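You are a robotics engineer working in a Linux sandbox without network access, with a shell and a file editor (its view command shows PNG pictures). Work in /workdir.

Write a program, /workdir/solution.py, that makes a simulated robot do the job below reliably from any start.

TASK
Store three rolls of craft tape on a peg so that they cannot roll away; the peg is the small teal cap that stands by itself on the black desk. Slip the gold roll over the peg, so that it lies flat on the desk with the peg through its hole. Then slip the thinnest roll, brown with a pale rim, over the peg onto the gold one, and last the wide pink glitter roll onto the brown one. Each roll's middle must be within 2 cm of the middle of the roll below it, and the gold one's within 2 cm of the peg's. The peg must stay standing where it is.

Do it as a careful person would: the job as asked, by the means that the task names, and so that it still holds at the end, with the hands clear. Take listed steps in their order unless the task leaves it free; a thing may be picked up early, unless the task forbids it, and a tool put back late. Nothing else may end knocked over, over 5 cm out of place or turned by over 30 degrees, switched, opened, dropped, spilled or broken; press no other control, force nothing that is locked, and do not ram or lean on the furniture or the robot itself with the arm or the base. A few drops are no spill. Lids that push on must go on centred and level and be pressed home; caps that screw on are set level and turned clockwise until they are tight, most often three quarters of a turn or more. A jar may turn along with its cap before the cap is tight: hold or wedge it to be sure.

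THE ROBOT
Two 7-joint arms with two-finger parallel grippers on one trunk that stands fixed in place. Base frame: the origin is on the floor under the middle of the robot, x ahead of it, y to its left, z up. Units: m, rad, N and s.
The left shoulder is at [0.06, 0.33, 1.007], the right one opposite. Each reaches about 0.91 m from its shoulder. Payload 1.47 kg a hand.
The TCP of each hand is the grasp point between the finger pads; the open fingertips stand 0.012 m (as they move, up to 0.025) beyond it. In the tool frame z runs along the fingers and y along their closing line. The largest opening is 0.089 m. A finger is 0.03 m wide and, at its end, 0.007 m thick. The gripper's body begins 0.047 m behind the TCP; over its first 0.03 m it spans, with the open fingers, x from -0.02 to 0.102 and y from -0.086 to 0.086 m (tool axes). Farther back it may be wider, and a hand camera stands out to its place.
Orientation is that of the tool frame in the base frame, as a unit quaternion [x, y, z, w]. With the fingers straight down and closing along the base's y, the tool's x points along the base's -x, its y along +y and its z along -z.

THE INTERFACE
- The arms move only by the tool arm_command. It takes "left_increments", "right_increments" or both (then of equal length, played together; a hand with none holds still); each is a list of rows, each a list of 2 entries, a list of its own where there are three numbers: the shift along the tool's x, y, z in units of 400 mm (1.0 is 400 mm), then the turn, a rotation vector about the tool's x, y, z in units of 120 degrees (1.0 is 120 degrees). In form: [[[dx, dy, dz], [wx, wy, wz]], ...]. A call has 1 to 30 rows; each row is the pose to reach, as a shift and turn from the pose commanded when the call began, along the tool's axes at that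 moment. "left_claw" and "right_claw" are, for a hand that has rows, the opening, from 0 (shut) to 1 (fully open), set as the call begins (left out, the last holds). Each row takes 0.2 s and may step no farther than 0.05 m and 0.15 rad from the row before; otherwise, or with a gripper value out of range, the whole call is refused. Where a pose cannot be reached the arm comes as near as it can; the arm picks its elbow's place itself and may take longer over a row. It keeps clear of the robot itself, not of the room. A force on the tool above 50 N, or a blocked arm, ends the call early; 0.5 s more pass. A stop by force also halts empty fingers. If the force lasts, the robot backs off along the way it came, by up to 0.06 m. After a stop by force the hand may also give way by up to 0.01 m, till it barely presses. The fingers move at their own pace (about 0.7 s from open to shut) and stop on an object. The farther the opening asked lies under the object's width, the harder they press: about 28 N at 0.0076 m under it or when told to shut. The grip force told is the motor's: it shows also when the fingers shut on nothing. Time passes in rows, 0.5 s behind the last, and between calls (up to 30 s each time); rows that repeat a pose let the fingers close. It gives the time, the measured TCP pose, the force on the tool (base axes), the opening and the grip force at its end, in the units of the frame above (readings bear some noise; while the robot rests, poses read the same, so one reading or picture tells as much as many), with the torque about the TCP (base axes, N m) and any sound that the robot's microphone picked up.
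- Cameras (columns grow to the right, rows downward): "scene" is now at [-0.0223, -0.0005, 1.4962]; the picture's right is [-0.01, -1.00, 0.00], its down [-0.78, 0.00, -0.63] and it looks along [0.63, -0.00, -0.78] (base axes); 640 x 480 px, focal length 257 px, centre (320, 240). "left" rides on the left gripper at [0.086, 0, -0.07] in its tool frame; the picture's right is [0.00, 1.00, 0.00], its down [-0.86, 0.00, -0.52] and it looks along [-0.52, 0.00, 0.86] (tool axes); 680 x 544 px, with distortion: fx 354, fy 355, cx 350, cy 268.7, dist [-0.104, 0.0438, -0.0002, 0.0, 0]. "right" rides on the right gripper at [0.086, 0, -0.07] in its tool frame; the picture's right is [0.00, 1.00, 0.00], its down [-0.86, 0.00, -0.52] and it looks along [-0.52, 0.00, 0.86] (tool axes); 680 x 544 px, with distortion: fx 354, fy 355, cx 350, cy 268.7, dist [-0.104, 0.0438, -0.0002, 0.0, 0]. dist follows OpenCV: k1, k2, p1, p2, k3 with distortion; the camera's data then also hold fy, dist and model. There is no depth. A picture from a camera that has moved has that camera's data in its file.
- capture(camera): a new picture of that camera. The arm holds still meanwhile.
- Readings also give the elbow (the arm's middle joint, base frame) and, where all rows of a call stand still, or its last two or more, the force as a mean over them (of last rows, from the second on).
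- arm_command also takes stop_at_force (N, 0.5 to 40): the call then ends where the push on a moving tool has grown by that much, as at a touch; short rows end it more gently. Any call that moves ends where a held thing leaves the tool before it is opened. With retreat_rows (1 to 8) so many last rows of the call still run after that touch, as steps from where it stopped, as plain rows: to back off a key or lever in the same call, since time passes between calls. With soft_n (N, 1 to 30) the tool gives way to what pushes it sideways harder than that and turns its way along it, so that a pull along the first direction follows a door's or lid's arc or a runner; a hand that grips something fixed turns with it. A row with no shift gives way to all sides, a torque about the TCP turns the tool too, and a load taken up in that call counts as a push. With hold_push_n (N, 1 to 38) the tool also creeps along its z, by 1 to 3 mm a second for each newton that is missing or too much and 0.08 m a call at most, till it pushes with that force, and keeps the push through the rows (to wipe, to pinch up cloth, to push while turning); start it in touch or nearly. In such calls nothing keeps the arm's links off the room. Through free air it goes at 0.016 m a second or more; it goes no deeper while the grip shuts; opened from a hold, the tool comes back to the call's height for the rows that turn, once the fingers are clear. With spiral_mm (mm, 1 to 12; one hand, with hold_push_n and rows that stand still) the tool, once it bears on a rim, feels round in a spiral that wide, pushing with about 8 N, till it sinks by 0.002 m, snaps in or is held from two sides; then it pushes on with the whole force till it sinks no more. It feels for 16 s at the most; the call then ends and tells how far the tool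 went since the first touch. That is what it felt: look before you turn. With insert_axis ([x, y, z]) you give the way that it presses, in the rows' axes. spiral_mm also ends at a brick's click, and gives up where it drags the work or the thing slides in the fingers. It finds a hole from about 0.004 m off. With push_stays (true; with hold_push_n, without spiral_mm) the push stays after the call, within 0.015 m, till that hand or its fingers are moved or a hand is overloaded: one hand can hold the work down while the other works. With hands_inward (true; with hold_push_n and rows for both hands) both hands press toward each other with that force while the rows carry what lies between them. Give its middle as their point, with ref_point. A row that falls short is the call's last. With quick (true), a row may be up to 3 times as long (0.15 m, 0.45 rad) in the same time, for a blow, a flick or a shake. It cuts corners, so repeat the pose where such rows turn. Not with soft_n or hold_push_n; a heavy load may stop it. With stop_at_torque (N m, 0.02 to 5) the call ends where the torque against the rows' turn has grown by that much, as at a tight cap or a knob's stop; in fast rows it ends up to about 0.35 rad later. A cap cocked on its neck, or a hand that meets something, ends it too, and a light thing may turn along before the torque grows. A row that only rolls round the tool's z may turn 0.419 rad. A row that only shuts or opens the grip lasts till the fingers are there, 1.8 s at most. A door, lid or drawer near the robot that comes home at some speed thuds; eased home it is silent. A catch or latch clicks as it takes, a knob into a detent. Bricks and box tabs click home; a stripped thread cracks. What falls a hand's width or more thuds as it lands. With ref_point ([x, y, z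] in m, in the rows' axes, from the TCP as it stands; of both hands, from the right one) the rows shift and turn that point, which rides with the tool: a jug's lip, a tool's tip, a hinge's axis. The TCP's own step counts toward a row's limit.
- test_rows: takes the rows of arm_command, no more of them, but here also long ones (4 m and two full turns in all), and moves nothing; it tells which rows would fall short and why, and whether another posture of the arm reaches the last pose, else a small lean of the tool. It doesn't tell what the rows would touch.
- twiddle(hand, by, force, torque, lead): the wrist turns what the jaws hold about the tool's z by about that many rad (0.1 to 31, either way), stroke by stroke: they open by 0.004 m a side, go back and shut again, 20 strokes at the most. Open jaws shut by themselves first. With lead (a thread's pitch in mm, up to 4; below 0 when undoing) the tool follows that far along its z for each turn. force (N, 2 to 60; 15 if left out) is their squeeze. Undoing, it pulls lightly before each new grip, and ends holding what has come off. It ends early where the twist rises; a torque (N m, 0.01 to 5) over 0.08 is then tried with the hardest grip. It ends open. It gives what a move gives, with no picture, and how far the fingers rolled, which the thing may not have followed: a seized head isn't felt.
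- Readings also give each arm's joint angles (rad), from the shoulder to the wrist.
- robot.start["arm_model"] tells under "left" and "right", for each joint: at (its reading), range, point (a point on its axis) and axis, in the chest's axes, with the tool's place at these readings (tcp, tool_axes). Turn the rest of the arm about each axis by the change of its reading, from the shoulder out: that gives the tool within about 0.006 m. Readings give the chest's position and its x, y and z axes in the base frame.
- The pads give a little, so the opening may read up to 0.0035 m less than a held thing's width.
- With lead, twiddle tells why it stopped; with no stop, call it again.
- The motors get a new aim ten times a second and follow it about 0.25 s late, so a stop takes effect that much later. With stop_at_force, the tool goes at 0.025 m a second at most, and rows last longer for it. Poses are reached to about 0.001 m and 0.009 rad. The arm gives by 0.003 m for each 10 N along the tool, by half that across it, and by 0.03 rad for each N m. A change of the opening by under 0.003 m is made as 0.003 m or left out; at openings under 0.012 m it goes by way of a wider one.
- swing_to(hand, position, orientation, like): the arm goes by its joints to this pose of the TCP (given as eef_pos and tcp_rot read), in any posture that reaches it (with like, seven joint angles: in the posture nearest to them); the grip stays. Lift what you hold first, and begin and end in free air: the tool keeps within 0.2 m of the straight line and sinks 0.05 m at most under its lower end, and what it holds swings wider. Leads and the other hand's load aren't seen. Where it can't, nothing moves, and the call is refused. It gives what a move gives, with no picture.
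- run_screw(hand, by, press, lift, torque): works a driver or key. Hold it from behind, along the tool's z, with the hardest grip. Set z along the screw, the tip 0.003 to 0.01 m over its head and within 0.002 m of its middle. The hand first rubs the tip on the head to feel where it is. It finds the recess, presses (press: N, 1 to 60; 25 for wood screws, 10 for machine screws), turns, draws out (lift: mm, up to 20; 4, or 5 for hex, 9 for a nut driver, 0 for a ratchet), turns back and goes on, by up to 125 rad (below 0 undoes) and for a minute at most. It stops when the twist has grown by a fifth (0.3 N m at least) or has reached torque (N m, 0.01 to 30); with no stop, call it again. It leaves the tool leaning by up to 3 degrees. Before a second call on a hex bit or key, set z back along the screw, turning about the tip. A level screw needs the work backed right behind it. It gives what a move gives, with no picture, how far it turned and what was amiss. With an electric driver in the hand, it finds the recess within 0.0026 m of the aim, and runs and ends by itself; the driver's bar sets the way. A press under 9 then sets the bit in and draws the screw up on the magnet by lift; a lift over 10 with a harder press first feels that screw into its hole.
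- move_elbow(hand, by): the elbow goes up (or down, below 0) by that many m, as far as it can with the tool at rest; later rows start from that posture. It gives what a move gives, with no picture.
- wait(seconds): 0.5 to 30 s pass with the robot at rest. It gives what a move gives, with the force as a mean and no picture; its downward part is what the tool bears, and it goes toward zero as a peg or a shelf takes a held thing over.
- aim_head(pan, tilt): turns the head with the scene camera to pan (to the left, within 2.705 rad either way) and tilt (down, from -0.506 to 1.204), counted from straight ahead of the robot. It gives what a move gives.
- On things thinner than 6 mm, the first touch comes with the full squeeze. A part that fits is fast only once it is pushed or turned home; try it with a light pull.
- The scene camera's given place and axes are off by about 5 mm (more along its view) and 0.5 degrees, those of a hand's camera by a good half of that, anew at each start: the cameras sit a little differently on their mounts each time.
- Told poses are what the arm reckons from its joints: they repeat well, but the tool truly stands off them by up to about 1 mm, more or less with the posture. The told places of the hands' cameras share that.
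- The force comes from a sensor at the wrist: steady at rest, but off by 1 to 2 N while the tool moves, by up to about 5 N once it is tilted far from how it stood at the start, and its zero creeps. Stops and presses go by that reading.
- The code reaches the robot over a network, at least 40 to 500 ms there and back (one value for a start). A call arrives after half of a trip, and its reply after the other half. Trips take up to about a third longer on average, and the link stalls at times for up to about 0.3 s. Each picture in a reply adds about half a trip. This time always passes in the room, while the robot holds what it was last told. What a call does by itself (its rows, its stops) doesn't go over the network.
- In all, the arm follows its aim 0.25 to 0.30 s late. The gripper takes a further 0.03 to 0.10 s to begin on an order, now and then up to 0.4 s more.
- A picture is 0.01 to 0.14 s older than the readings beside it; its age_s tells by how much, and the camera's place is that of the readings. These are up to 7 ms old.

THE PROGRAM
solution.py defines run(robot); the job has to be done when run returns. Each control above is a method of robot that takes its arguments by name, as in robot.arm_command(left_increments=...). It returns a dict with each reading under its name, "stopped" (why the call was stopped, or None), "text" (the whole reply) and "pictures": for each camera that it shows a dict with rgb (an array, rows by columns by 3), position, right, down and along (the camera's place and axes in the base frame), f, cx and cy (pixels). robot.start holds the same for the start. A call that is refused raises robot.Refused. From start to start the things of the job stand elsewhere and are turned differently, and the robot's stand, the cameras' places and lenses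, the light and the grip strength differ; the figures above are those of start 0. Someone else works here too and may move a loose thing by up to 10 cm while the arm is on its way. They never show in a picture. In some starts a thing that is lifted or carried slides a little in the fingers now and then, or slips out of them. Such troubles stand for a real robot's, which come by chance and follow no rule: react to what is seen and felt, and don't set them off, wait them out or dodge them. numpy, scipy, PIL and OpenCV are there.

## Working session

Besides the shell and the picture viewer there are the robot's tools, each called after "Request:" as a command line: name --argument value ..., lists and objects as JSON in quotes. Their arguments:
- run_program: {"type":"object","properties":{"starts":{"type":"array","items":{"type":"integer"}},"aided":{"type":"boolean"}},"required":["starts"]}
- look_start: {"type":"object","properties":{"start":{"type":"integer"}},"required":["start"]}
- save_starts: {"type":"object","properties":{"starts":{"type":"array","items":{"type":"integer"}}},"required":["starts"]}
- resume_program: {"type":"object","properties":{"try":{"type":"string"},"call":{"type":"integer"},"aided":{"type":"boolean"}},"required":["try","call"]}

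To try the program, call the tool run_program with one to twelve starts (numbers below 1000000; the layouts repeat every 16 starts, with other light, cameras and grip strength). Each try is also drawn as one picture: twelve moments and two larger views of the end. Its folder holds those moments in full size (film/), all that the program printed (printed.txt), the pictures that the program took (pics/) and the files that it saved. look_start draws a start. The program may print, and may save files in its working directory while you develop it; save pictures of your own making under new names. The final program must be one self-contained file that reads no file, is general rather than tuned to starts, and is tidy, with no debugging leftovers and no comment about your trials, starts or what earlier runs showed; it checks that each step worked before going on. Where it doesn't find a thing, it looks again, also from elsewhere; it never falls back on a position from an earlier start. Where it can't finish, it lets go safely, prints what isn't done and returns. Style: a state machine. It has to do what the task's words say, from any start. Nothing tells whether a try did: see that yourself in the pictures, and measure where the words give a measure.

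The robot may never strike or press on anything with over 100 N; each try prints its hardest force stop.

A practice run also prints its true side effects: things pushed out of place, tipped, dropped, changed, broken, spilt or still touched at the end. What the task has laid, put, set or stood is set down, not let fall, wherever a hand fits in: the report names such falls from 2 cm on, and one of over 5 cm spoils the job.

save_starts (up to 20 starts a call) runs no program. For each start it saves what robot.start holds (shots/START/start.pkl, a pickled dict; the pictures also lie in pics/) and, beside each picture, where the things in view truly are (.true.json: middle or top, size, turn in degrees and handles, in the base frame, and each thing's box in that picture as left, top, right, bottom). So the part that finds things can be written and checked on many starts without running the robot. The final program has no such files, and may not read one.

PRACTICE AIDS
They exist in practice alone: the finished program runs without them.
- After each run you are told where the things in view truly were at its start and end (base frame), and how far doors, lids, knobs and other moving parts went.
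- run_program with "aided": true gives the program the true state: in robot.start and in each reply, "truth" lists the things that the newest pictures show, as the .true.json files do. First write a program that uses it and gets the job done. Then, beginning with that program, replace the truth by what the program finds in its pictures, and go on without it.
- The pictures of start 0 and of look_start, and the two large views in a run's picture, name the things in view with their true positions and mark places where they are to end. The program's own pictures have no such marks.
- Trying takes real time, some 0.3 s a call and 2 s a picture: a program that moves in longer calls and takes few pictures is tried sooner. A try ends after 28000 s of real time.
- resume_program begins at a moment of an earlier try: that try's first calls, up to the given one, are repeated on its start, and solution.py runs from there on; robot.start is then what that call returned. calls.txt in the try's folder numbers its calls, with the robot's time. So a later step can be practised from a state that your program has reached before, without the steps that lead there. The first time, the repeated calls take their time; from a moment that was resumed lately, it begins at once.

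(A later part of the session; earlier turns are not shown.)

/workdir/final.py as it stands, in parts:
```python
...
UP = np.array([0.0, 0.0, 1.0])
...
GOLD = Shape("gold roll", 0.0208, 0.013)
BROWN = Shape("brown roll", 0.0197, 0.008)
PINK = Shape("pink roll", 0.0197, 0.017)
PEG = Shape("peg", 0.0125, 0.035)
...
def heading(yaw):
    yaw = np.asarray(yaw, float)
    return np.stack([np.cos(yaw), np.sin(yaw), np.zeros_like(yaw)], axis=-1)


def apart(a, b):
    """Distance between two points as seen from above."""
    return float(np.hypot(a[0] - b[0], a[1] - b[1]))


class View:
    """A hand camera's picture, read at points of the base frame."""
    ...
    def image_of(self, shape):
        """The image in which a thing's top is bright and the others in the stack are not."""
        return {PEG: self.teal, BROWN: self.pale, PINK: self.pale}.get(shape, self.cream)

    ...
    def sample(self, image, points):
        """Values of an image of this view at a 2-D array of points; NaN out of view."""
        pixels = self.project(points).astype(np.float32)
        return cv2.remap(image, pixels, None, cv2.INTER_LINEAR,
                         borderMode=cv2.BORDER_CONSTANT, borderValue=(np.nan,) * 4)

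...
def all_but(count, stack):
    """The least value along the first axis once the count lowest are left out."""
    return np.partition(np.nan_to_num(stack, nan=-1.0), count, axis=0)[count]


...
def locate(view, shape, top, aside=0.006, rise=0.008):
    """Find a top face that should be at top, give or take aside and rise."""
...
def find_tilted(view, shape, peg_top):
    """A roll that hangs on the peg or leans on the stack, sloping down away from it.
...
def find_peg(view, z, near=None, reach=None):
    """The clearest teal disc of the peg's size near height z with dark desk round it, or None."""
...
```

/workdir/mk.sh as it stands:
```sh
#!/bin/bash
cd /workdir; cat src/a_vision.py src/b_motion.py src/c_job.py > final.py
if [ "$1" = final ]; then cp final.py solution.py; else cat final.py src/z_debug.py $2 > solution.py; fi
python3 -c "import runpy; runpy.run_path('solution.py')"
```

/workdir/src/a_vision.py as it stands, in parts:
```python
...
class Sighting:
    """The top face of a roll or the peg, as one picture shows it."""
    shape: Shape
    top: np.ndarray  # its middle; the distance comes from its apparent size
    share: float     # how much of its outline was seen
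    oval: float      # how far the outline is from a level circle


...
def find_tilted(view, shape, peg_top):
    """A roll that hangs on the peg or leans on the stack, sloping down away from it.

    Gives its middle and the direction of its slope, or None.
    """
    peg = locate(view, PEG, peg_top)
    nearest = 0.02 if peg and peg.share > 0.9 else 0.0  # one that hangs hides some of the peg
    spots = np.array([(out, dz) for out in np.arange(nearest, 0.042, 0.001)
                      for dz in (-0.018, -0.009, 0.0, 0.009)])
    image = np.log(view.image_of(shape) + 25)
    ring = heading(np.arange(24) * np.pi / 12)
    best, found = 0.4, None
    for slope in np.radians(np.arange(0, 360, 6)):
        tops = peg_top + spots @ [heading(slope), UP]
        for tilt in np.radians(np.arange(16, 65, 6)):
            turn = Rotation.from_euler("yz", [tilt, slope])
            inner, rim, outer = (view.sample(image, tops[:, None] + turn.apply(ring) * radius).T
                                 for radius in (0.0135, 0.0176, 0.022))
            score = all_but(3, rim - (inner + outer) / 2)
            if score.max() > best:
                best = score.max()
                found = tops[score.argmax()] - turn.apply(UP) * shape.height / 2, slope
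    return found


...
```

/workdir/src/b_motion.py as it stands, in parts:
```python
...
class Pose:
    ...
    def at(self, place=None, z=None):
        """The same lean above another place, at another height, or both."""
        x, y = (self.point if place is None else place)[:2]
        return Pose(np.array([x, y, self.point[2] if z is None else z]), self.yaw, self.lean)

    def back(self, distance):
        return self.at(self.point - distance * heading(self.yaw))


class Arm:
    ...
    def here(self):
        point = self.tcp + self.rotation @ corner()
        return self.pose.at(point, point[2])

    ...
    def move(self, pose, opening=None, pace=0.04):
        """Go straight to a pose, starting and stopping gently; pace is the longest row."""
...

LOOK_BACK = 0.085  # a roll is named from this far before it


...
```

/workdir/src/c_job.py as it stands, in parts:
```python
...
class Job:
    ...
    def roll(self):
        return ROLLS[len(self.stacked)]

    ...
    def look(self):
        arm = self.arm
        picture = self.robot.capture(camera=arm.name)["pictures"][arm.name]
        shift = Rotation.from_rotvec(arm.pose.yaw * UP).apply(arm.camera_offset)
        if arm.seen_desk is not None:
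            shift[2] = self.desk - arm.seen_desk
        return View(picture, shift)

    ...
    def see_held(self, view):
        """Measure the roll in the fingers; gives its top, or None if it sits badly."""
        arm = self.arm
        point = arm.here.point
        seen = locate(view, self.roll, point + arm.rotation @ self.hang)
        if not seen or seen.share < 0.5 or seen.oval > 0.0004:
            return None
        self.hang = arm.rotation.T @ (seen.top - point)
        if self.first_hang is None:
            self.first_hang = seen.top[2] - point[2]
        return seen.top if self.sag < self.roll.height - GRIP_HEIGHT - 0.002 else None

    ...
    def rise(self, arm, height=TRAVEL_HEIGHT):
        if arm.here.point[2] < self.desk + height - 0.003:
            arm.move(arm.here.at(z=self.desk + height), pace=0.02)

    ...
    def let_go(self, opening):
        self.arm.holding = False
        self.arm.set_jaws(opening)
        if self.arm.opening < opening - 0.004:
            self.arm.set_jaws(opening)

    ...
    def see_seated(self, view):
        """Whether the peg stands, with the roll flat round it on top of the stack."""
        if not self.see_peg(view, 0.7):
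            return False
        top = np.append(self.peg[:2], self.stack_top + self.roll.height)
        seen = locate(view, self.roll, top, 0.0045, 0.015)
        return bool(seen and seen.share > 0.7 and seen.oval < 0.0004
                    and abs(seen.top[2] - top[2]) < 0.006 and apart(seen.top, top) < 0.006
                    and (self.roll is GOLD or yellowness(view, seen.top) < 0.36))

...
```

View /workdir/pics/a.png

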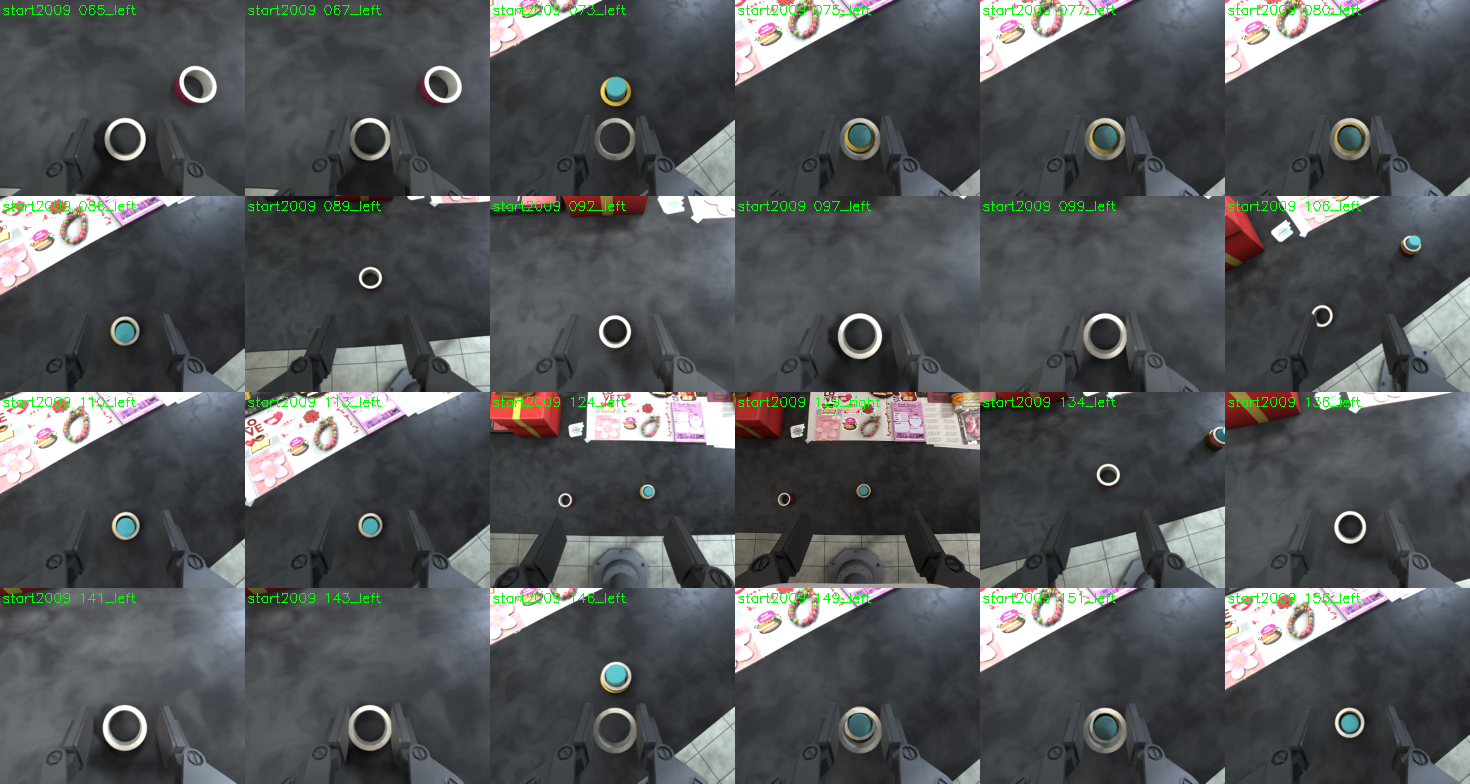

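```bash
cd /workdir && cat runs/019_start2009/pics/113_left.json; cat data.py | head -40; cat > ft.py <<'E'
import runpy,json,cv2,numpy as np,sys
G=runpy.run_path('final.py'); globals().update({k:v for k,v in G.items() if not k.startswith('__')})
def load(f):
    j=json.load(open(f[:-4]+'.json')); j['rgb']=cv2.imread(f)[...,::-1]; return View(j)
if __name__=='__main__':
  for n in ('110','113'):
    v=load('runs/019_start2009/pics/%s_left.png'%n)
    p=find_peg(v,0.785,np.array([0.64,-0.05,0.785]),0.03); print(p)
    print(find_tilted(v,PINK,p.top))
E
python3 ft.py
```

```text
{"position": [0.6451, -0.0524, 0.9989], "right": [-0.5462, -0.8377, 0.0024], "down": [-0.8135, 0.5297, -0.2402], "along": [0.2, -0.1331, -0.9707], "f": 354.0, "cx": 350.0, "cy": 268.7, "fy": 355.0, "dist": [-0.104, 0.0438, -0.0002, 0.0, 0], "model": "radial", "age_s": 0.042}import pickle,glob,cv2,numpy as np,os
def load(pat='runs/00[56]*'):
    out=[]
    for d in sorted(glob.glob(pat)):
        if not os.path.exists(d+'/log.pkl'): continue
        log=pickle.load(open(d+'/log.pkl','rb'))[0]
        fs=[f for f in sorted(glob.glob(d+'/pics/*.png')) if not os.path.basename(f).startswith('000')]
        assert len(fs)==len(log),(d,len(fs),len(log))
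        for f,l in zip(fs,log): l['file']=f; l['run']=d.split('/')[1]; out.append(l)
    return out
def pic(l): return {**l['pic'],'rgb':cv2.imread(l['file'])[:,:,::-1]}
def sheet(ims,cols,out):
    ims=list(ims)
    while len(ims)%cols: ims.append(np.zeros_like(ims[0]))
    cv2.imwrite(out,np.vstack([np.hstack(ims[i:i+cols]) for i in range(0,len(ims),cols)]))
Sighting(shape=Shape(name='peg', radius=0.0125, height=0.035), top=array([ 0.63779335, -0.04711748,  0.79321017]), share=np.float64(0.8888888888888888), oval=7.798754850670293e-05)
(array([ 0.63753852, -0.04688802,  0.76703945]), np.float64(5.550147021341968))
Sighting(shape=Shape(name='peg', radius=0.0125, height=0.035), top=array([ 0.63774339, -0.04666855,  0.79506745]), share=np.float64(0.7638888888888888), oval=6.043803321512761e-05)
(array([ 0.63746596, -0.04646699,  0.76889672]), np.float64(5.654866776461628))
```

```bash
cd /workdir && cat > ft2.py <<'E'
import runpy,numpy as np,data,pickle
from multiprocessing import Pool
G=runpy.run_path('final.py'); globals().update({k:v for k,v in G.items() if not k.startswith('__')})
SH={'gold':GOLD,'brown':BROWN,'pink':PINK}
def scores(view,shape,peg_top):
    peg = locate(view, PEG, peg_top)
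    spots = np.array([(out, dz) for out in np.arange(0, 0.042, 0.001) for dz in (-0.018, -0.009, 0.0, 0.009)])
    image = np.log(view.image_of(shape) + 25); ring = heading(np.arange(24) * np.pi / 12); S=[]
    for slope in np.radians(np.arange(0, 360, 6)):
        tops = peg_top + spots @ [heading(slope), UP]
        for tilt in np.radians([0,8]+list(np.arange(16, 65, 6))):
            turn = Rotation.from_euler("yz", [tilt, slope])
            inner, rim, outer = (view.sample(image, tops[:, None] + turn.apply(ring) * radius).T for radius in (0.0135, 0.0176, 0.022))
            S.append(all_but(3, rim - (inner + outer) / 2))
    return (peg.share if peg else 0),np.array(S).reshape(60,11,42,4)
def f(a):
    l,name,kind=a
    sh=Rotation.from_rotvec(l['yaw']*UP).apply(l['off']); sh[2]=l['desk']-l['seen_desk']
    v=View(data.pic(l),sh); pt=l['pegtop']
    share,S=scores(v,SH[name],pt)
    return dict(file=l['file'],name=name,kind=kind,share=share,S=S.astype(np.float16),truth=l['truth'][name],pt=pt)
L=data.load('runs/01[1-8]*'); cases=[]; pegs={}
for l in L:
    if l['truth']['peg']: pegs[l['run']]=np.array(l['truth']['peg']['centre'])
for i,l in enumerate(L):
    t=l['tag'].split()
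    if t[0]!='check' or l['seen_desk'] is None or l['run'] not in pegs: continue
    p=l['truth']['peg']; 
    if not p: continue
    l['pegtop']=np.array([*p['centre'][:2],l['desk']+0.035]); r=l['truth'][t[1]]
    if r and 10<r['tilt']<170 and apart(r['centre'],l['pegtop'])<0.06: cases.append((l,t[1],'tilted'))
    elif r and apart(r['centre'],l['pegtop'])<0.005 and t[1]!='pink': cases.append((l,{'gold':'brown','brown':'pink'}[t[1]],'none'))
print(len(cases))
R=Pool().map(f,cases); pickle.dump(R,open('/tmp/ft2.pkl','wb'))
E
time python3 ft2.py && python3 - <<'E'
import pickle,numpy as np
R=pickle.load(open('/tmp/ft2.pkl','rb')); T=[0,8]+list(range(16,65,6))
for kind in ('tilted','none'):
  n=0
  for r in R:
    if r['kind']!=kind: continue
    S=r['S'].astype(float); flat=S[:,:1,:5].max(); X=S[:,2:].copy()
    if r['share']>0.9: X[:,:,:20]=-9
    i=np.unravel_index(X.argmax(),X.shape)
    n+=1
    if kind=='tilted' or X.max()>0.4: print(kind,r['file'][5:].replace('/pics',''),r['name'],'share %.2f flat %.2f best %.2f tilt %d out %d dz %d'%(r['share'],flat,X.max(),T[i[1]+2],i[2],i[3]),'| true tilt',r['truth']['tilt'] if kind=='tilted' else '', '%.0f'%(1000*np.hypot(*(np.array(r['truth']['centre'][:2])-r['pt'][:2]))) if kind=='tilted' else '')
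  print(kind,n)
E
```

```text
139
tilted 012_start38/116_left.png brown share 0.56 flat -0.01 best 0.70 tilt 46 out 12 dz 1 | true tilt 48 8
tilted 012_start38/119_left.png brown share 0.56 flat -0.02 best 0.81 tilt 46 out 12 dz 1 | true tilt 48 8
tilted 012_start39/116_left.png brown share 0.97 flat 0.06 best 0.84 tilt 28 out 33 dz 0 | true tilt 25 32
tilted 012_start39/120_left.png brown share 0.99 flat 0.05 best 0.79 tilt 28 out 34 dz 0 | true tilt 25 32
tilted 013_start33/120_left.png brown share 1.00 flat -0.04 best 0.81 tilt 28 out 35 dz 0 | true tilt 24 33
tilted 013_start33/123_left.png brown share 1.00 flat -0.08 best 0.82 tilt 28 out 36 dz 0 | true tilt 24 33
tilted 013_start34/151_left.png brown share 1.00 flat 0.05 best 0.74 tilt 28 out 34 dz 0 | true tilt 24 32
tilted 013_start34/154_left.png brown share 0.96 flat 0.03 best 0.74 tilt 22 out 34 dz 0 | true tilt 24 32
tilted 013_start34/242_left.png pink share 1.00 flat 0.30 best 0.05 tilt 52 out 37 dz 0 | true tilt 39 33
tilted 013_start34/245_left.png pink share 1.00 flat 0.25 best 0.54 tilt 40 out 39 dz 1 | true tilt 39 33
tilted 013_start36/133_left.png brown share 0.49 flat 0.11 best 0.98 tilt 46 out 7 dz 1 | true tilt 45 5
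tilted 013_start36/136_left.png brown share 0.46 flat 0.03 best 0.96 tilt 46 out 7 dz 1 | true tilt 45 5
tilted 013_start36/204_right.png pink share 0.97 flat 0.26 best 0.64 tilt 40 out 38 dz 1 | true tilt 39 33
tilted 013_start36/207_right.png pink share 0.92 flat 0.30 best 0.65 tilt 40 out 38 dz 1 | true tilt 39 33
tilted 013_start37/145_left.png brown share 0.69 flat 0.04 best 0.76 tilt 46 out 12 dz 1 | true tilt 48 9
tilted 013_start37/148_left.png brown share 0.69 flat 0.09 best 0.79 tilt 46 out 12 dz 1 | true tilt 48 9
tilted 013_start37/217_left.png pink share 1.00 flat 0.68 best 0.02 tilt 40 out 37 dz 2 | true tilt 37 35
tilted 013_start37/220_left.png pink share 0.97 flat 0.60 best 0.80 tilt 34 out 40 dz 0 | true tilt 37 35
tilted 013_start38/141_left.png brown share 0.99 flat 0.01 best 0.85 tilt 22 out 33 dz 0 | true tilt 24 33
tilted 013_start38/145_left.png brown share 0.96 flat 0.01 best 0.81 tilt 28 out 34 dz 0 | true tilt 24 33
tilted 013_start39/137_left.png brown share 0.99 flat 0.24 best 0.88 tilt 28 out 34 dz 0 | true tilt 23 33
tilted 013_start39/140_left.png brown share 0.97 flat 0.24 best 0.83 tilt 28 out 32 dz 1 | true tilt 23 33
tilted 013_start39/208_left.png pink share 1.00 flat 0.40 best 0.75 tilt 40 out 38 dz 1 | true tilt 40 34
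tilted 013_start39/212_left.png pink share 1.00 flat 0.46 best 0.72 tilt 40 out 38 dz 1 | true tilt 40 34
tilted 24
none 014_start46/120_left.png pink share 0.89 flat 0.93 best 0.93 tilt 16 out 3 dz 1 | true tilt  
none 115
real	0m30.631s
user	0m57.143s
sys	0m0.372s
```

```bash
cd /workdir && python3 - <<'E'
p='/workdir/src/a_vision.py'; t=open(p).read()
old='''    peg = locate(view, PEG, peg_top)
    nearest = 0.02 if peg and peg.share > 0.9 else 0.0  # one that hangs hides some of the peg
    spots = np.array([(out, dz) for out in np.arange(nearest, 0.042, 0.001)
'''
new='''    peg = locate(view, PEG, peg_top)
    stack = locate(view, shape, peg_top - 0.014 * UP, 0.0045, 0.015)
    none_hangs = (peg and peg.share > 0.9) or (stack and stack.is_level(0.7))
    spots = np.array([(out, dz) for out in np.arange(0.02 if none_hangs else 0.0, 0.042, 0.001)
'''
assert old in t; t=t.replace(old,new)
old='''    oval: float      # how far the outline is from a level circle
'''
new=old+'''
    def is_level(self, least_share):
        return self.share >= least_share and self.oval < 0.0004
'''
assert old in t; t=t.replace(old,new)
old='''    Gives its middle and the direction of its slope, or None.
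'''
new='''    Gives its middle and the direction of its slope, or None. One that hangs
    would hide some of the peg and of the stack's rim.
'''
assert old in t; t=t.replace(old,new)
open(p,'w').write(t)
p='/workdir/src/c_job.py'; t=open(p).read()
old='''        if not seen or seen.share < 0.5 or seen.oval > 0.0004:
'''
new='''        if not seen or not seen.is_level(0.5):
'''
assert old in t; t=t.replace(old,new)
old='''        return bool(seen and seen.share > 0.7 and seen.oval < 0.0004
'''
new='''        return bool(seen and seen.is_level(0.7)
'''
assert old in t; t=t.replace(old,new)
open(p,'w').write(t)
E
./mk.sh dev; python3 ft.py
python3 - <<'E'
t=open('/workdir/ft2.py').read()
a=t.index("    share,S=scores"); b=t.index("L=data.load")
t=t[:a]+"    r=find_tilted(v,SH[name],pt); return kind,l['file'],name,(None if r is None else np.round((r[0]-l['truth'][name]['centre'])*1000).tolist() if kind=='tilted' else 'FOUND')\n"+t[b:]
t=t.replace("pickle.dump(R,open('/tmp/ft2.pkl','wb'))","[print(r) for r in R if r[0]=='tilted' or r[3]]")
open('/workdir/ft3.py','w').write(t)
E
python3 ft3.py
```

```text
Sighting(shape=Shape(name='peg', radius=0.0125, height=0.035), top=array([ 0.63779335, -0.04711748,  0.79321017]), share=np.float64(0.8888888888888888), oval=7.798754850670293e-05)
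None
Sighting(shape=Shape(name='peg', radius=0.0125, height=0.035), top=array([ 0.63774339, -0.04666855,  0.79506745]), share=np.float64(0.7638888888888888), oval=6.043803321512761e-05)
None
139
('tilted', 'runs/012_start38/pics/116_left.png', 'brown', [0.0, 1.0, -7.0])
('tilted', 'runs/012_start38/pics/119_left.png', 'brown', [-1.0, 1.0, -7.0])
('tilted', 'runs/012_start39/pics/116_left.png', 'brown', [1.0, -1.0, 1.0])
('tilted', 'runs/012_start39/pics/120_left.png', 'brown', [-0.0, -1.0, 1.0])
('tilted', 'runs/013_start33/pics/120_left.png', 'brown', [0.0, 2.0, 2.0])
('tilted', 'runs/013_start33/pics/123_left.png', 'brown', [-1.0, 2.0, 2.0])
('tilted', 'runs/013_start34/pics/151_left.png', 'brown', [0.0, -2.0, 2.0])
('tilted', 'runs/013_start34/pics/154_left.png', 'brown', [0.0, -2.0, 1.0])
('tilted', 'runs/013_start34/pics/242_left.png', 'pink', None)
('tilted', 'runs/013_start34/pics/245_left.png', 'pink', [-1.0, 0.0, 1.0])
('tilted', 'runs/013_start36/pics/133_left.png', 'brown', [0.0, 1.0, -7.0])
('tilted', 'runs/013_start36/pics/136_left.png', 'brown', [0.0, 1.0, -7.0])
('tilted', 'runs/013_start36/pics/204_right.png', 'pink', [1.0, -1.0, 0.0])
('tilted', 'runs/013_start36/pics/207_right.png', 'pink', [1.0, -1.0, 0.0])
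('tilted', 'runs/013_start37/pics/145_left.png', 'brown', [0.0, 0.0, -7.0])
('tilted', 'runs/013_start37/pics/148_left.png', 'brown', [0.0, 0.0, -7.0])
('tilted', 'runs/013_start37/pics/217_left.png', 'pink', None)
('tilted', 'runs/013_start37/pics/220_left.png', 'pink', [0.0, -1.0, -9.0])
('tilted', 'runs/013_start38/pics/141_left.png', 'brown', [-2.0, 0.0, 1.0])
('tilted', 'runs/013_start38/pics/145_left.png', 'brown', [-1.0, 0.0, 2.0])
('tilted', 'runs/013_start39/pics/137_left.png', 'brown', [1.0, -1.0, 1.0])
('tilted', 'runs/013_start39/pics/140_left.png', 'brown', [3.0, -2.0, 10.0])
('tilted', 'runs/013_start39/pics/208_left.png', 'pink', [1.0, 1.0, -0.0])
('tilted', 'runs/013_start39/pics/212_left.png', 'pink', [1.0, 1.0, -0.0])
```

```bash
cd /workdir && python3 - <<'E'
p='/workdir/src/c_job.py'; t=open(p).read()
old='''        arm = self.arm
        place = arm.here.point
        self.let_go(self.put.opening)
        self.rise(arm)
        arm.move(arm.here.at(z=self.desk + 0.12).back(0.05))
'''
new='''        print(f"The {self.roll.name} slipped out of the fingers.")
        arm = self.arm
        place = arm.here.point
        self.check_due = True
        self.let_go(self.put.opening)
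        self.rise(arm)
        arm.move(arm.here.at(z=self.desk + 0.12).back(LOOK_BACK))
'''
assert old in t; t=t.replace(old,new)
open(p,'w').write(t)
p='/workdir/src/b_motion.py'; t=open(p).read()
old="LOOK_BACK = 0.085  # a roll is named from this far before it\n"
new="LOOK_BACK = 0.085  # from this far before a roll, the fingers don't hide it\n"
assert old in t; t=t.replace(old,new)
open(p,'w').write(t)
E
cat src/inj_drop.py; (cat src/inj_drop.py; echo "_RANGE=[(0.0025,0.008),(0.026,0.038)]") > /tmp/i.py; ./mk.sh dev /tmp/i.py
```

```text
def _inject(job,spy):
    rng=np.random.default_rng(int(abs(spy.start['left_eef_pos'][0])*1e5+abs(spy.start['right_eef_pos'][1])*1e7)); done=set(); orig=job.lower; olost=job.lost
    def lower():
        if job.roll in done: return orig()
        done.add(job.roll); arm=job.arm
        r=rng.uniform(*_RANGE[int(rng.random()<0.5)]); a=rng.uniform(0,6.28)
        arm.move(arm.here.at(arm.here.point+r*heading(a),job.desk+0.047))
        spy.say('INJ %s r=%.0f a=%.1f'%(job.roll.name[:5],r*1000,(a-arm.pose.yaw)%6.28),True)
        arm.holding=False; arm.set_jaws(0.05); raise Dropped
    def lost():
        out=olost(); t=spy.truth.get(_NAMES[job.roll.name.split()[0]]); p=spy.truth.get(_NAMES['peg'])
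        spy.say('landed %s z %s tilt %s'%((np.subtract(t['centre'],p['centre'])[:2]*1000).round(),t['centre'][2],t['tilt']),True); return out
    job.lower=lower; job.lost=lost
```

Request:
run_program --starts '[200,201,202,203,204,205,206,207]' --aided true

```text
start 200: the program ran to its end; ended at 1136 s after 672 calls; force stops 0; side effects: washi gold tipped; picture: runs/020_start200/film.png
truly, at the start (base frame, m): foil washi tape middle [0.69, -0.097, 0.756], turned -70.0 degrees; desk front strip top [0.64, 0.25, 0.75], turned -90.0 degrees; lettered washi tape middle [0.533, 0.477, 0.754], turned -29.0 degrees; glitter washi tape middle [0.745, 0.203, 0.758], turned -131.0 degrees; box lid middle [0.885, 0.345, 0.847], turned -90.0 degrees; glue stick cap middle [0.64, 0.0, 0.767], turned -90.0 degrees; torn sticker middle [0.845, 0.222, 0.75], turned -78.0 degrees; gift box middle [0.885, 0.345, 0.798], turned -90.0 degrees; blossom note pack middle [0.867, 0.119, 0.751], turned -90.0 degrees; ink pad middle [0.89, 0.464, 0.757], turned 0.0 degrees
truly, at the end (base frame, m): foil washi tape middle [0.642, -0.003, 0.781], turned -58.0 degrees; desk front strip top [0.64, 0.25, 0.75], turned -90.0 degrees; lettered washi tape middle [0.533, 0.477, 0.754], turned -29.0 degrees; glitter washi tape middle [0.745, 0.203, 0.758], turned -131.0 degrees; box lid middle [0.885, 0.345, 0.847], turned -90.0 degrees; glue stick middle [0.64, 0.75, 0.791], turned -90.0 degrees; gift box middle [0.885, 0.345, 0.798], turned -90.0 degrees; eye patch sachet middle [0.87, -0.385, 0.754], turned -85.0 degrees
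truly, parts that move: ink pad lid turns from 0 (shut) to 180 (open) degrees: 180 at the start, 180 to 180 on the way, 180 at the end; stapler arm turns from 0 (shut) to 9 (open) degrees: -0 at the start, -0 to -0 on the way, -0 at the end
The gold roll slipped out of the fingers.
Not on the peg: gold roll, brown roll, pink roll; too many attempts at the gold roll failed.
INJ gold  r=4 a=4.6; gold /lower:Dropped; landed [ 3. -3.] z 0.781 tilt 37; gold /calibrate>SURVEY; gold /calibrate>SURVEY; gold /calibrate>SURVEY; gold /calibrate>SURVEY; gold /calibrate>SURVEY; gold /calibrate>SURVEY; gold /calibrate>SURVEY; gold /calibrate>SURVEY; gold /calibrate>SURVEY; gold /calibrate>SURVEY; gold /calibrate>SURVEY; gold /calibrate>SURVEY; gold /calibrate>SURVEY; gold /calibrate>SURVEY; gold /calibrate>SURVEY; gold /calibrate>SURVEY; gold /calibrate>SURVEY; gold /calibrate>SURVEY; gold /calibrate>SURVEY; gold /calibrate>SURVEY

start 201: the program ran to its end; ended at 313 s after 196 calls; force stops 0; side effects: washi gold tipped; picture: runs/020_start201/film.png
truly, at the start (base frame, m): foil washi tape middle [0.542, -0.125, 0.756], turned 94.0 degrees; desk front strip top [0.64, 0.2, 0.75], turned -90.0 degrees; lettered washi tape middle [0.567, 0.364, 0.754], turned -121.0 degrees; glitter washi tape middle [0.625, 0.294, 0.758], turned 91.0 degrees; glue stick cap middle [0.64, -0.05, 0.767], turned -90.0 degrees
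truly, at the end (base frame, m): foil washi tape middle [0.642, -0.053, 0.756], turned 3.0 degrees; desk front strip top [0.64, 0.2, 0.75], turned -90.0 degrees; lettered washi tape middle [0.641, -0.054, 0.767], turned -85.0 degrees; glitter washi tape middle [0.642, -0.054, 0.779], turned 27.0 degrees; glue stick middle [0.64, 0.7, 0.791], turned -90.0 degrees; box lid middle [0.885, 0.295, 0.847], turned -90.0 degrees; eye patch sachet middle [0.87, -0.435, 0.754], turned -85.0 degrees
truly, parts that move: ink pad lid turns from 0 (shut) to 180 (open) degrees: 180 at the start, 180 to 180 on the way, 180 at the end
The gold roll slipped out of the fingers.
The brown roll slipped out of the fingers.
The pink roll slipped out of the fingers.
The gold, brown and pink rolls are on the peg.
INJ gold  r=7 a=2.2; PEG [0.642, -0.052, 0.767] tilt 0 in lower; gold /lower:Dropped; landed [-36.  34.] z 0.756 tilt 180; INJ brown r=33 a=1.7; PEG [0.64, -0.053, 0.767] tilt 0 in lower; brown/lower:Dropped; landed [14. 29.] z 0.762 tilt 23; brown/check>UNHOOK; INJ pink  r=31 a=3.7; PEG [0.642, -0.053, 0.767] tilt 0 in lower; pink /lower:Dropped; landed [-34.   3.] z 0.769 tilt 41; pink /check>UNHOOK; pink /approach>CHOOSE

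start 202: the program ran to its end; ended at 181 s after 131 calls; force stops 0; side effects: washi words tipped; washi gold tipped; picture: runs/020_start202/film.png
truly, at the start (base frame, m): foil washi tape middle [0.644, -0.435, 0.756], turned 73.0 degrees; desk front strip top [0.69, 0.2, 0.75], turned -90.0 degrees; lettered washi tape middle [0.587, 0.43, 0.754], turned 149.0 degrees; glitter washi tape middle [0.718, 0.262, 0.758], turned -56.0 degrees; glue stick cap middle [0.69, -0.05, 0.767], turned -90.0 degrees
truly, at the end (base frame, m): foil washi tape middle [0.691, -0.051, 0.756], turned -72.0 degrees; desk front strip top [0.69, 0.2, 0.75], turned -90.0 degrees; lettered washi tape middle [0.697, -0.052, 0.78], turned 105.0 degrees; glitter washi tape middle [0.718, 0.262, 0.758], turned -56.0 degrees; glue stick middle [0.69, 0.7, 0.791], turned -90.0 degrees
truly, parts that move: ink pad lid turns from 0 (shut) to 180 (open) degrees: 180 at the start, 180 to 180 on the way, 180 at the end
The gold roll slipped out of the fingers.
The brown roll slipped out of the fingers.
Not on the peg: brown roll, pink roll; the brown roll was not found.
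gold /reach>CHOOSE; gold /approach>CHOOSE; INJ gold  r=7 a=1.2; gold /lower:Dropped; landed [ 3. 48.] z 0.756 tilt 180; INJ brown r=7 a=0.4; brown/lower:Dropped; landed [ 7. -1.] z 0.78 tilt 47; brown/approach>CHOOSE

start 203: the program ran to its end; ended at 943 s after 529 calls; force stops 0; side effects: washi gold tipped; picture: runs/020_start203/film.png
truly, at the start (base frame, m): foil washi tape middle [0.715, -0.187, 0.756], turned 55.0 degrees; desk front strip top [0.74, 0.25, 0.75], turned -90.0 degrees; lettered washi tape middle [0.788, 0.07, 0.754], turned -6.0 degrees; glitter washi tape middle [0.86, 0.241, 0.758], turned -33.0 degrees
truly, at the end (base frame, m): foil washi tape middle [0.745, 0.003, 0.781], turned 71.0 degrees; desk front strip top [0.74, 0.25, 0.75], turned -90.0 degrees; lettered washi tape middle [0.788, 0.07, 0.754], turned -6.0 degrees; glitter washi tape middle [0.86, 0.241, 0.758], turned -33.0 degrees
truly, parts that move: stapler arm turns from 0 (shut) to 9 (open) degrees: -0 at the start, -0 to -0 on the way, -0 at the end; ink pad lid turns from 0 (shut) to 180 (open) degrees: 180 at the start, 180 to 180 on the way, 180 at the end
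The gold roll slipped out of the fingers.
Not on the peg: gold roll, brown roll, pink roll; too many attempts at the gold roll failed.
INJ gold  r=3 a=0.4; gold /lower:Dropped; landed [4. 3.] z 0.781 tilt 40; gold /approach>CHOOSE; gold /calibrate>SURVEY; gold /calibrate>SURVEY; gold /calibrate>SURVEY; gold /calibrate>SURVEY; gold /calibrate>SURVEY; gold /calibrate>SURVEY; gold /calibrate>SURVEY; gold /calibrate>SURVEY; gold /calibrate>SURVEY; gold /calibrate>SURVEY; gold /calibrate>SURVEY; gold /calibrate>SURVEY; gold /calibrate>SURVEY; gold /calibrate>SURVEY; gold /calibrate>SURVEY; gold /calibrate>SURVEY; gold /calibrate>SURVEY; gold /calibrate>SURVEY; gold /calibrate>SURVEY

start 204: the program ran to its end; ended at 140 s after 79 calls; force stops 0; side effects: foil washi tape was let fall 4 cm into its place; picture: runs/020_start204/film.png
truly, at the start (base frame, m): foil washi tape middle [0.668, -0.185, 0.756], turned 42.0 degrees; desk front strip top [0.74, 0.2, 0.75], turned -90.0 degrees; lettered washi tape middle [0.68, 0.46, 0.754], turned -148.0 degrees; glitter washi tape middle [0.729, 0.29, 0.758], turned 23.0 degrees; glue stick cap middle [0.74, -0.05, 0.767], turned -90.0 degrees; bead bracelet middle [0.96, -0.074, 0.755], turned -90.0 degrees; review notepad middle [0.979, -0.202, 0.752], turned -89.0 degrees; flower ruler middle [1.001, -0.126, 0.751], turned -89.0 degrees; chilli sticker sheet middle [0.989, -0.32, 0.75], its own corners [[0.898, -0.26, 0.75], [0.9, -0.383, 0.751], [1.079, -0.38, 0.75], [1.077, -0.257, 0.75]], 100% lying open; reading sticker middle [0.968, -0.006, 0.75], turned -90.0 degrees
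truly, at the end (base frame, m): foil washi tape middle [0.742, -0.05, 0.756], turned 56.0 degrees; desk front strip top [0.74, 0.2, 0.75], turned -90.0 degrees; lettered washi tape middle [0.68, 0.46, 0.754], turned -148.0 degrees; glitter washi tape middle [0.729, 0.29, 0.758], turned 23.0 degrees
truly, parts that move: ink pad lid turns from 0 (shut) to 180 (open) degrees: 180 at the start, 180 to 180 on the way, 180 at the end
The gold roll slipped out of the fingers.
Not on the peg: gold roll, brown roll, pink roll; the gold roll was not found.
INJ gold  r=3 a=2.2; gold /lower:Dropped; landed [2. 0.] z 0.756 tilt 0; gold /approach>CHOOSE; gold /approach>CHOOSE

start 205: the program ran to its end; ended at 661 s after 387 calls; force stops 0; side effects: washi words tipped; picture: runs/020_start205/film.png
truly, at the start (base frame, m): foil washi tape middle [0.665, -0.295, 0.756], turned 149.0 degrees; desk front strip top [0.74, 0.15, 0.75], turned -90.0 degrees; lettered washi tape middle [0.857, -0.019, 0.754], turned -74.0 degrees; glitter washi tape middle [0.796, 0.206, 0.758], turned -113.0 degrees; glue stick cap middle [0.74, -0.1, 0.767], turned -90.0 degrees
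truly, at the end (base frame, m): foil washi tape middle [0.735, -0.105, 0.756], turned 153.0 degrees; desk front strip top [0.74, 0.15, 0.75], turned -90.0 degrees; lettered washi tape middle [0.73, -0.103, 0.78], turned -83.0 degrees; glitter washi tape middle [0.796, 0.206, 0.758], turned -113.0 degrees; glue stick middle [0.74, 0.65, 0.791], turned -90.0 degrees
truly, parts that move: stapler arm turns from 0 (shut) to 9 (open) degrees: -0 at the start, -0 to -0 on the way, -0 at the end; ink pad lid turns from 0 (shut) to 180 (open) degrees: 180 at the start, 180 to 180 on the way, 180 at the end
The gold roll slipped out of the fingers.
The brown roll slipped out of the fingers.
Not on the peg: brown roll, pink roll; too many attempts at the brown roll failed.
gold /reach>CHOOSE; gold /approach>CHOOSE; INJ gold  r=31 a=0.3; PEG [0.735, -0.105, 0.767] tilt 0 in lower; gold /lower:Dropped; landed [28. 20.] z 0.756 tilt 0; gold /check>UNHOOK; INJ brown r=7 a=2.3; brown/lower:Dropped; landed [-5.  2.] z 0.78 tilt 44; brown/calibrate>SURVEY; brown/calibrate>SURVEY; brown/calibrate>SURVEY; brown/calibrate>SURVEY; brown/calibrate>SURVEY; brown/calibrate>SURVEY; brown/calibrate>SURVEY; brown/calibrate>SURVEY; brown/calibrate>SURVEY; brown/calibrate>SURVEY; brown/calibrate>SURVEY; brown/calibrate>SURVEY; brown/calibrate>SURVEY; brown/calibrate>SURVEY; brown/calibrate>SURVEY; brown/calibrate>SURVEY; brown/calibrate>SURVEY; brown/calibrate>SURVEY; brown/calibrate>SURVEY; brown/calibrate>SURVEY

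start 206: the program ran to its end; ended at 332 s after 264 calls; force stops 0; side effects: washi gold tipped; picture: runs/020_start206/film.png
truly, at the start (base frame, m): foil washi tape middle [0.626, -0.354, 0.756], turned -33.0 degrees; desk front strip top [0.69, 0.15, 0.75], turned -90.0 degrees; lettered washi tape middle [0.632, 0.289, 0.754], turned -33.0 degrees; glitter washi tape middle [0.714, 0.063, 0.758], turned -136.0 degrees
truly, at the end (base frame, m): foil washi tape middle [0.69, -0.101, 0.756], turned -88.0 degrees; desk front strip top [0.69, 0.15, 0.75], turned -90.0 degrees; lettered washi tape middle [0.69, -0.1, 0.767], turned -4.0 degrees; glitter washi tape middle [0.659, -0.079, 0.768], turned -146.0 degrees; glue stick middle [0.69, 0.65, 0.791], turned -90.0 degrees; glue stick cap middle [0.69, -0.1, 0.767], turned -90.0 degrees
The gold roll slipped out of the fingers.
The brown roll slipped out of the fingers.
The pink roll slipped out of the fingers.
Not on the peg: pink roll; too many attempts at the pink roll failed.
gold /reach>CHOOSE; gold /approach>CHOOSE; INJ gold  r=6 a=3.2; gold /lower:Dropped; landed [-40. -28.] z 0.756 tilt 180; INJ brown r=34 a=1.9; brown/lower:Dropped; landed [10. 33.] z 0.761 tilt 21; brown/check>UNHOOK; REFUSED it found no way there; nothing moved; INJ pink  r=33 a=3.2; pink /lower:Dropped; landed [-31.  21.] z 0.768 tilt 36; pink /check>CHOOSE; pink /reach>CHOOSE; pink /reach>CHOOSE; pink /reach>CHOOSE; pink /reach>CHOOSE; pink /reach>CHOOSE; pink /reach>CHOOSE; pink /reach>CHOOSE; pink /reach>CHOOSE; pink /reach>CHOOSE; pink /reach>CHOOSE; pink /reach>CHOOSE; pink /reach>CHOOSE; pink /reach>CHOOSE; pink /reach>CHOOSE; pink /reach>CHOOSE; pink /reach>CHOOSE; pink /reach>CHOOSE;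 pink /reach>CHOOSE; pink /reach>CHOOSE

start 207: the program ran to its end; ended at 522 s after 327 calls; force stops 0; side effects: washi gold tipped; picture: runs/020_start207/film.png
truly, at the start (base frame, m): foil washi tape middle [0.777, -0.416, 0.756], turned -174.0 degrees; desk front strip top [0.74, 0.2, 0.75], turned -90.0 degrees; lettered washi tape middle [0.669, 0.088, 0.754], turned -60.0 degrees; glitter washi tape middle [0.649, -0.02, 0.758], turned 62.0 degrees; glue stick cap middle [0.74, -0.05, 0.767], turned -90.0 degrees
truly, at the end (base frame, m): foil washi tape middle [0.737, -0.057, 0.781], turned -153.0 degrees; desk front strip top [0.74, 0.2, 0.75], turned -90.0 degrees; lettered washi tape middle [0.669, 0.088, 0.754], turned -60.0 degrees; glitter washi tape middle [0.649, -0.02, 0.758], turned 62.0 degrees
truly, parts that move: stapler arm turns from 0 (shut) to 9 (open) degrees: -0 at the start, -0 to -0 on the way, -0 at the end; ink pad lid turns from 0 (shut) to 180 (open) degrees: 180 at the start, 180 to 180 on the way, 180 at the end
The gold roll slipped out of the fingers.
Not on the peg: gold roll, brown roll, pink roll; too many attempts at the gold roll failed.
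INJ gold  r=8 a=4.1; gold /lower:Dropped; landed [-3. -7.] z 0.781 tilt 48; gold /calibrate>SURVEY; gold /calibrate>SURVEY; gold /calibrate>SURVEY; gold /calibrate>SURVEY; gold /calibrate>SURVEY; gold /calibrate>SURVEY; gold /calibrate>SURVEY; gold /calibrate>SURVEY; gold /calibrate>SURVEY; gold /calibrate>SURVEY; gold /calibrate>SURVEY; gold /calibrate>SURVEY; gold /calibrate>SURVEY; gold /calibrate>SURVEY; gold /calibrate>SURVEY; gold /calibrate>SURVEY; gold /calibrate>SURVEY; gold /calibrate>SURVEY; gold /calibrate>SURVEY; gold /calibrate>SURVEY
```

```bash
cd /workdir && for s in 200 202 203 204 205 207; do echo == $s; grep -vE " J |locate" runs/020_start$s/trace.txt | awk -v s=$s '(s==202||s==205)?/INJ brown/:/INJ/{f=1} f' | cut -c1-190 | head -14; done; echo == 206;  grep -vE " J " runs/020_start206/trace.txt | awk '/INJ pink/{f=1} f' | cut -c1-190 | head -34
```

```text
== 200
  48.0 INJ gold  r=4 a=4.6
  49.4 gold /lower:Dropped
  49.4 lost gold  [('unnam', [0.534, 0.471]), ('unnam', [0.745, 0.201])] peg [6.399e-01 3.000e-04 7.854e-01]
  54.3   pic 13
  54.3 landed [ 3. -3.] z 0.781 tilt 37
  54.3 choose gold  [('unnam', [0.534, 0.471]), ('unnam', [0.745, 0.201])] peg [6.399e-01 3.000e-04 7.854e-01]
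  56.6    left pick [ 0.436 -0.148  0.785  0.06   0.291] put [ 0.    -0.517  0.785  0.06   0.445]
  56.6 calibrate gold  [('unnam', [0.534, 0.471]), ('unnam', [0.745, 0.201])] peg [6.399e-01 3.000e-04 7.854e-01]
  60.9   pic 14
  60.9 gold /calibrate>SURVEY
  60.9 survey gold  [('unnam', [0.534, 0.471]), ('unnam', [0.745, 0.201])] peg None
  64.7   pic 15
  72.3   pic 16
  77.3   pic 17
== 202
 126.8 INJ brown r=7 a=0.4
 128.2 brown/lower:Dropped
 128.2 lost brown [('unnam', [0.718, 0.265])] peg [ 0.69   -0.0524  0.7852]
 132.8   pic 34
 132.8 landed [ 7. -1.] z 0.78 tilt 47
 132.8 choose brown [('unnam', [0.718, 0.265])] peg [ 0.69   -0.0524  0.7852]
 132.8    left pick [ 0.    -0.099  0.785  0.06   0.441] put [ 0.    -0.545  0.785  0.06   0.511]
 132.8 approach brown [('unnam', [0.718, 0.265])] peg [ 0.69   -0.0524  0.7852]
 134.8   pic 35
 134.8 brown/approach>CHOOSE
 134.8 choose brown [('pink ', [0.717, 0.262])] peg [ 0.69   -0.0524  0.7852]
 134.8    left pick [ 0.    -0.099  0.785  0.06   0.441] put [ 0.    -0.545  0.785  0.06   0.511]
 134.8 survey brown [('pink ', [0.717, 0.262])] peg [ 0.69   -0.0524  0.7852]
 139.0   pic 36
== 203
  45.9 INJ gold  r=3 a=0.4
  47.4 gold /lower:Dropped
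  47.4 lost gold  [('unnam', [0.788, 0.068]), ('unnam', [0.854, 0.241])] peg [ 7.402e-01 -7.000e-04  7.856e-01]
  52.5   pic 12
  52.5 landed [4. 3.] z 0.781 tilt 40
  52.5 choose gold  [('unnam', [0.787, 0.068]), ('unnam', [0.854, 0.241])] peg [ 7.402e-01 -7.000e-04  7.856e-01]
  52.5    right pick [0.027 0.501 0.785 0.06  0.603] put [0.    0.451 0.785 0.06  0.532]
  52.5 approach gold  [('unnam', [0.787, 0.068]), ('unnam', [0.854, 0.241])] peg [ 7.402e-01 -7.000e-04  7.856e-01]
  55.5   pic 13
  55.5 gold /approach>CHOOSE
  55.5 choose gold  [('brown', [0.788, 0.07]), ('unnam', [0.854, 0.241])] peg [ 7.402e-01 -7.000e-04  7.856e-01]
  58.4    left pick [ 0.    -0.112  0.785  0.06   0.574] put [ 0.    -0.453  0.785  0.06   0.532]
  58.4 calibrate gold  [('brown', [0.788, 0.07]), ('unnam', [0.854, 0.241])] peg [ 7.402e-01 -7.000e-04  7.856e-01]
  64.4   pic 14
== 204
  51.9 INJ gold  r=3 a=2.2
  53.5 gold /lower:Dropped
  53.5 lost gold  [('unnam', [0.678, 0.457]), ('unnam', [0.731, 0.291])] peg [ 0.7391 -0.0494  0.7849]
  59.1   pic 12
  59.1 landed [2. 0.] z 0.756 tilt 0
  59.1 choose gold  [('unnam', [0.678, 0.457]), ('unnam', [0.731, 0.291])] peg [ 0.7391 -0.0494  0.7849]
  62.0    left pick [0.    0.203 0.785 0.06  0.411] put [ 0.    -0.51   0.785  0.06   0.554]
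  62.0 calibrate gold  [('unnam', [0.678, 0.457]), ('unnam', [0.731, 0.291])] peg [ 0.7391 -0.0494  0.7849]
  66.7   pic 13
  70.4   pic 14
  73.2   pic 15
  73.2 choose gold  [('unnam', [0.678, 0.457]), ('unnam', [0.731, 0.291])] peg [ 0.7409 -0.0496  0.7849]
  73.2    left pick [0.    0.203 0.785 0.06  0.411] put [ 0.    -0.509  0.785  0.06   0.556]
  73.2 approach gold  [('unnam', [0.678, 0.457]), ('unnam', [0.731, 0.291])] peg [ 0.7409 -0.0496  0.7849]
== 205
 160.3 INJ brown r=7 a=2.3
 161.9 brown/lower:Dropped
 161.9 lost brown [('unnam', [0.802, 0.207])] peg [ 0.7357 -0.105   0.7862]
 167.0   pic 36
 167.0 landed [-5.  2.] z 0.78 tilt 44
 167.0 choose brown [('unnam', [0.802, 0.207])] peg [ 0.7357 -0.105   0.7862]
 170.3    left pick [ 0.    -0.164  0.785  0.06   0.528] put [ 0.    -0.572  0.785  0.06   0.577]
 170.3 calibrate brown [('unnam', [0.802, 0.207])] peg [ 0.7357 -0.105   0.7862]
 174.8   pic 37
 174.8 brown/calibrate>SURVEY
 174.8 survey brown [('unnam', [0.802, 0.207])] peg None
 178.9   pic 38
 187.5   pic 39
 187.5 choose brown [('unnam', [0.799, 0.211])] peg [ 0.7301 -0.101   0.7862]
== 207
  43.5 INJ gold  r=8 a=4.1
  44.9 gold /lower:Dropped
  44.9 lost gold  [('unnam', [0.668, 0.086]), ('unnam', [0.65, -0.016])] peg [ 0.7394 -0.0502  0.785 ]
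  49.6   pic 12
  49.6 landed [-3. -7.] z 0.781 tilt 48
  49.6 choose gold  [('unnam', [0.669, 0.086]), ('unnam', [0.65, -0.016])] peg [ 0.7394 -0.0502  0.785 ]
  52.0    left pick [ 0.    -0.38   0.785  0.06   0.435] put [ 0.    -0.51   0.785  0.06   0.554]
  52.0 calibrate gold  [('unnam', [0.669, 0.086]), ('unnam', [0.65, -0.016])] peg [ 0.7394 -0.0502  0.785 ]
  56.0   pic 13
  56.0 gold /calibrate>SURVEY
  56.0 survey gold  [('unnam', [0.669, 0.086]), ('unnam', [0.65, -0.016])] peg None
  59.6   pic 14
  68.7   pic 15
  73.6   pic 16
== 206
 217.0 INJ pink  r=33 a=3.2
 218.4 pink /lower:Dropped
 218.4 lost pink  [] peg [ 0.6899 -0.0997  0.7849]
 223.2   pic 53
 223.2 landed [-31.  21.] z 0.768 tilt 36
 223.2 check pink  [('unnam', [0.66, -0.079])] peg [ 0.6899 -0.0997  0.7849]
 225.9   pic 54
 225.9     locate peg ([0.5, 0.5, 1.4], 1.0, 0.04)
 225.9     locate pink roll ([-0.0, -0.1, -16.1], 0.9, 0.07)
 228.7   pic 55
 228.7     locate peg ([0.1, -0.0, 0.9], 1.0, 0.08)
 228.7     locate pink roll ([-0.1, -0.3, -15.5], 0.89, 0.07)
 228.7     locate peg ([0.0, -0.0, 0.9], 1.0, 0.08)
 228.7     locate pink roll ([-0.1, -0.3, 1.5], 0.89, 0.07)
 228.7 pink /check>CHOOSE
 228.7 choose pink  [('unnam', [0.66, -0.079])] peg [ 0.6905 -0.0993  0.7849]
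 228.7    left pick [ 0.187 -0.599  0.785  0.06   0.503] put [ 0.    -0.598  0.785  0.06   0.535]
 228.7 approach pink  [('unnam', [0.66, -0.079])] peg [ 0.6905 -0.0993  0.7849]
 230.9   pic 56
 230.9 reach pink  [('pink ', [0.66, -0.08])] peg [ 0.6905 -0.0993  0.7849]
 232.8   pic 57
 232.8     locate pink roll ([-1.8, 0.6, 8.5], 0.28, 0.31)
 232.8 pink /reach>CHOOSE
 232.8 choose pink  [('pink ', [0.66, -0.08])] peg [ 0.6905 -0.0993  0.7849]
 232.8    left pick [ 0.273 -0.599  0.785  0.06   0.504] put [ 0.    -0.598  0.785  0.06   0.535]
 232.8 approach pink  [('pink ', [0.66, -0.08])] peg [ 0.6905 -0.0993  0.7849]
 236.1   pic 58
 236.1 reach pink  [('pink ', [0.66, -0.08])] peg [ 0.6905 -0.0993  0.7849]
 238.0   pic 59
 238.0     locate pink roll ([-1.0, 1.0, 12.9], 0.35, 0.2)
 238.0 pink /reach>CHOOSE
 238.0 choose pink  [('pink ', [0.66, -0.08])] peg [ 0.6905 -0.0993  0.7849]
 238.0    left pick [ 0.261 -0.599  0.785  0.06   0.504] put [ 0.    -0.598  0.785  0.06   0.535]
 238.0 approach pink  [('pink ', [0.66, -0.08])] peg [ 0.6905 -0.0993  0.7849]
```

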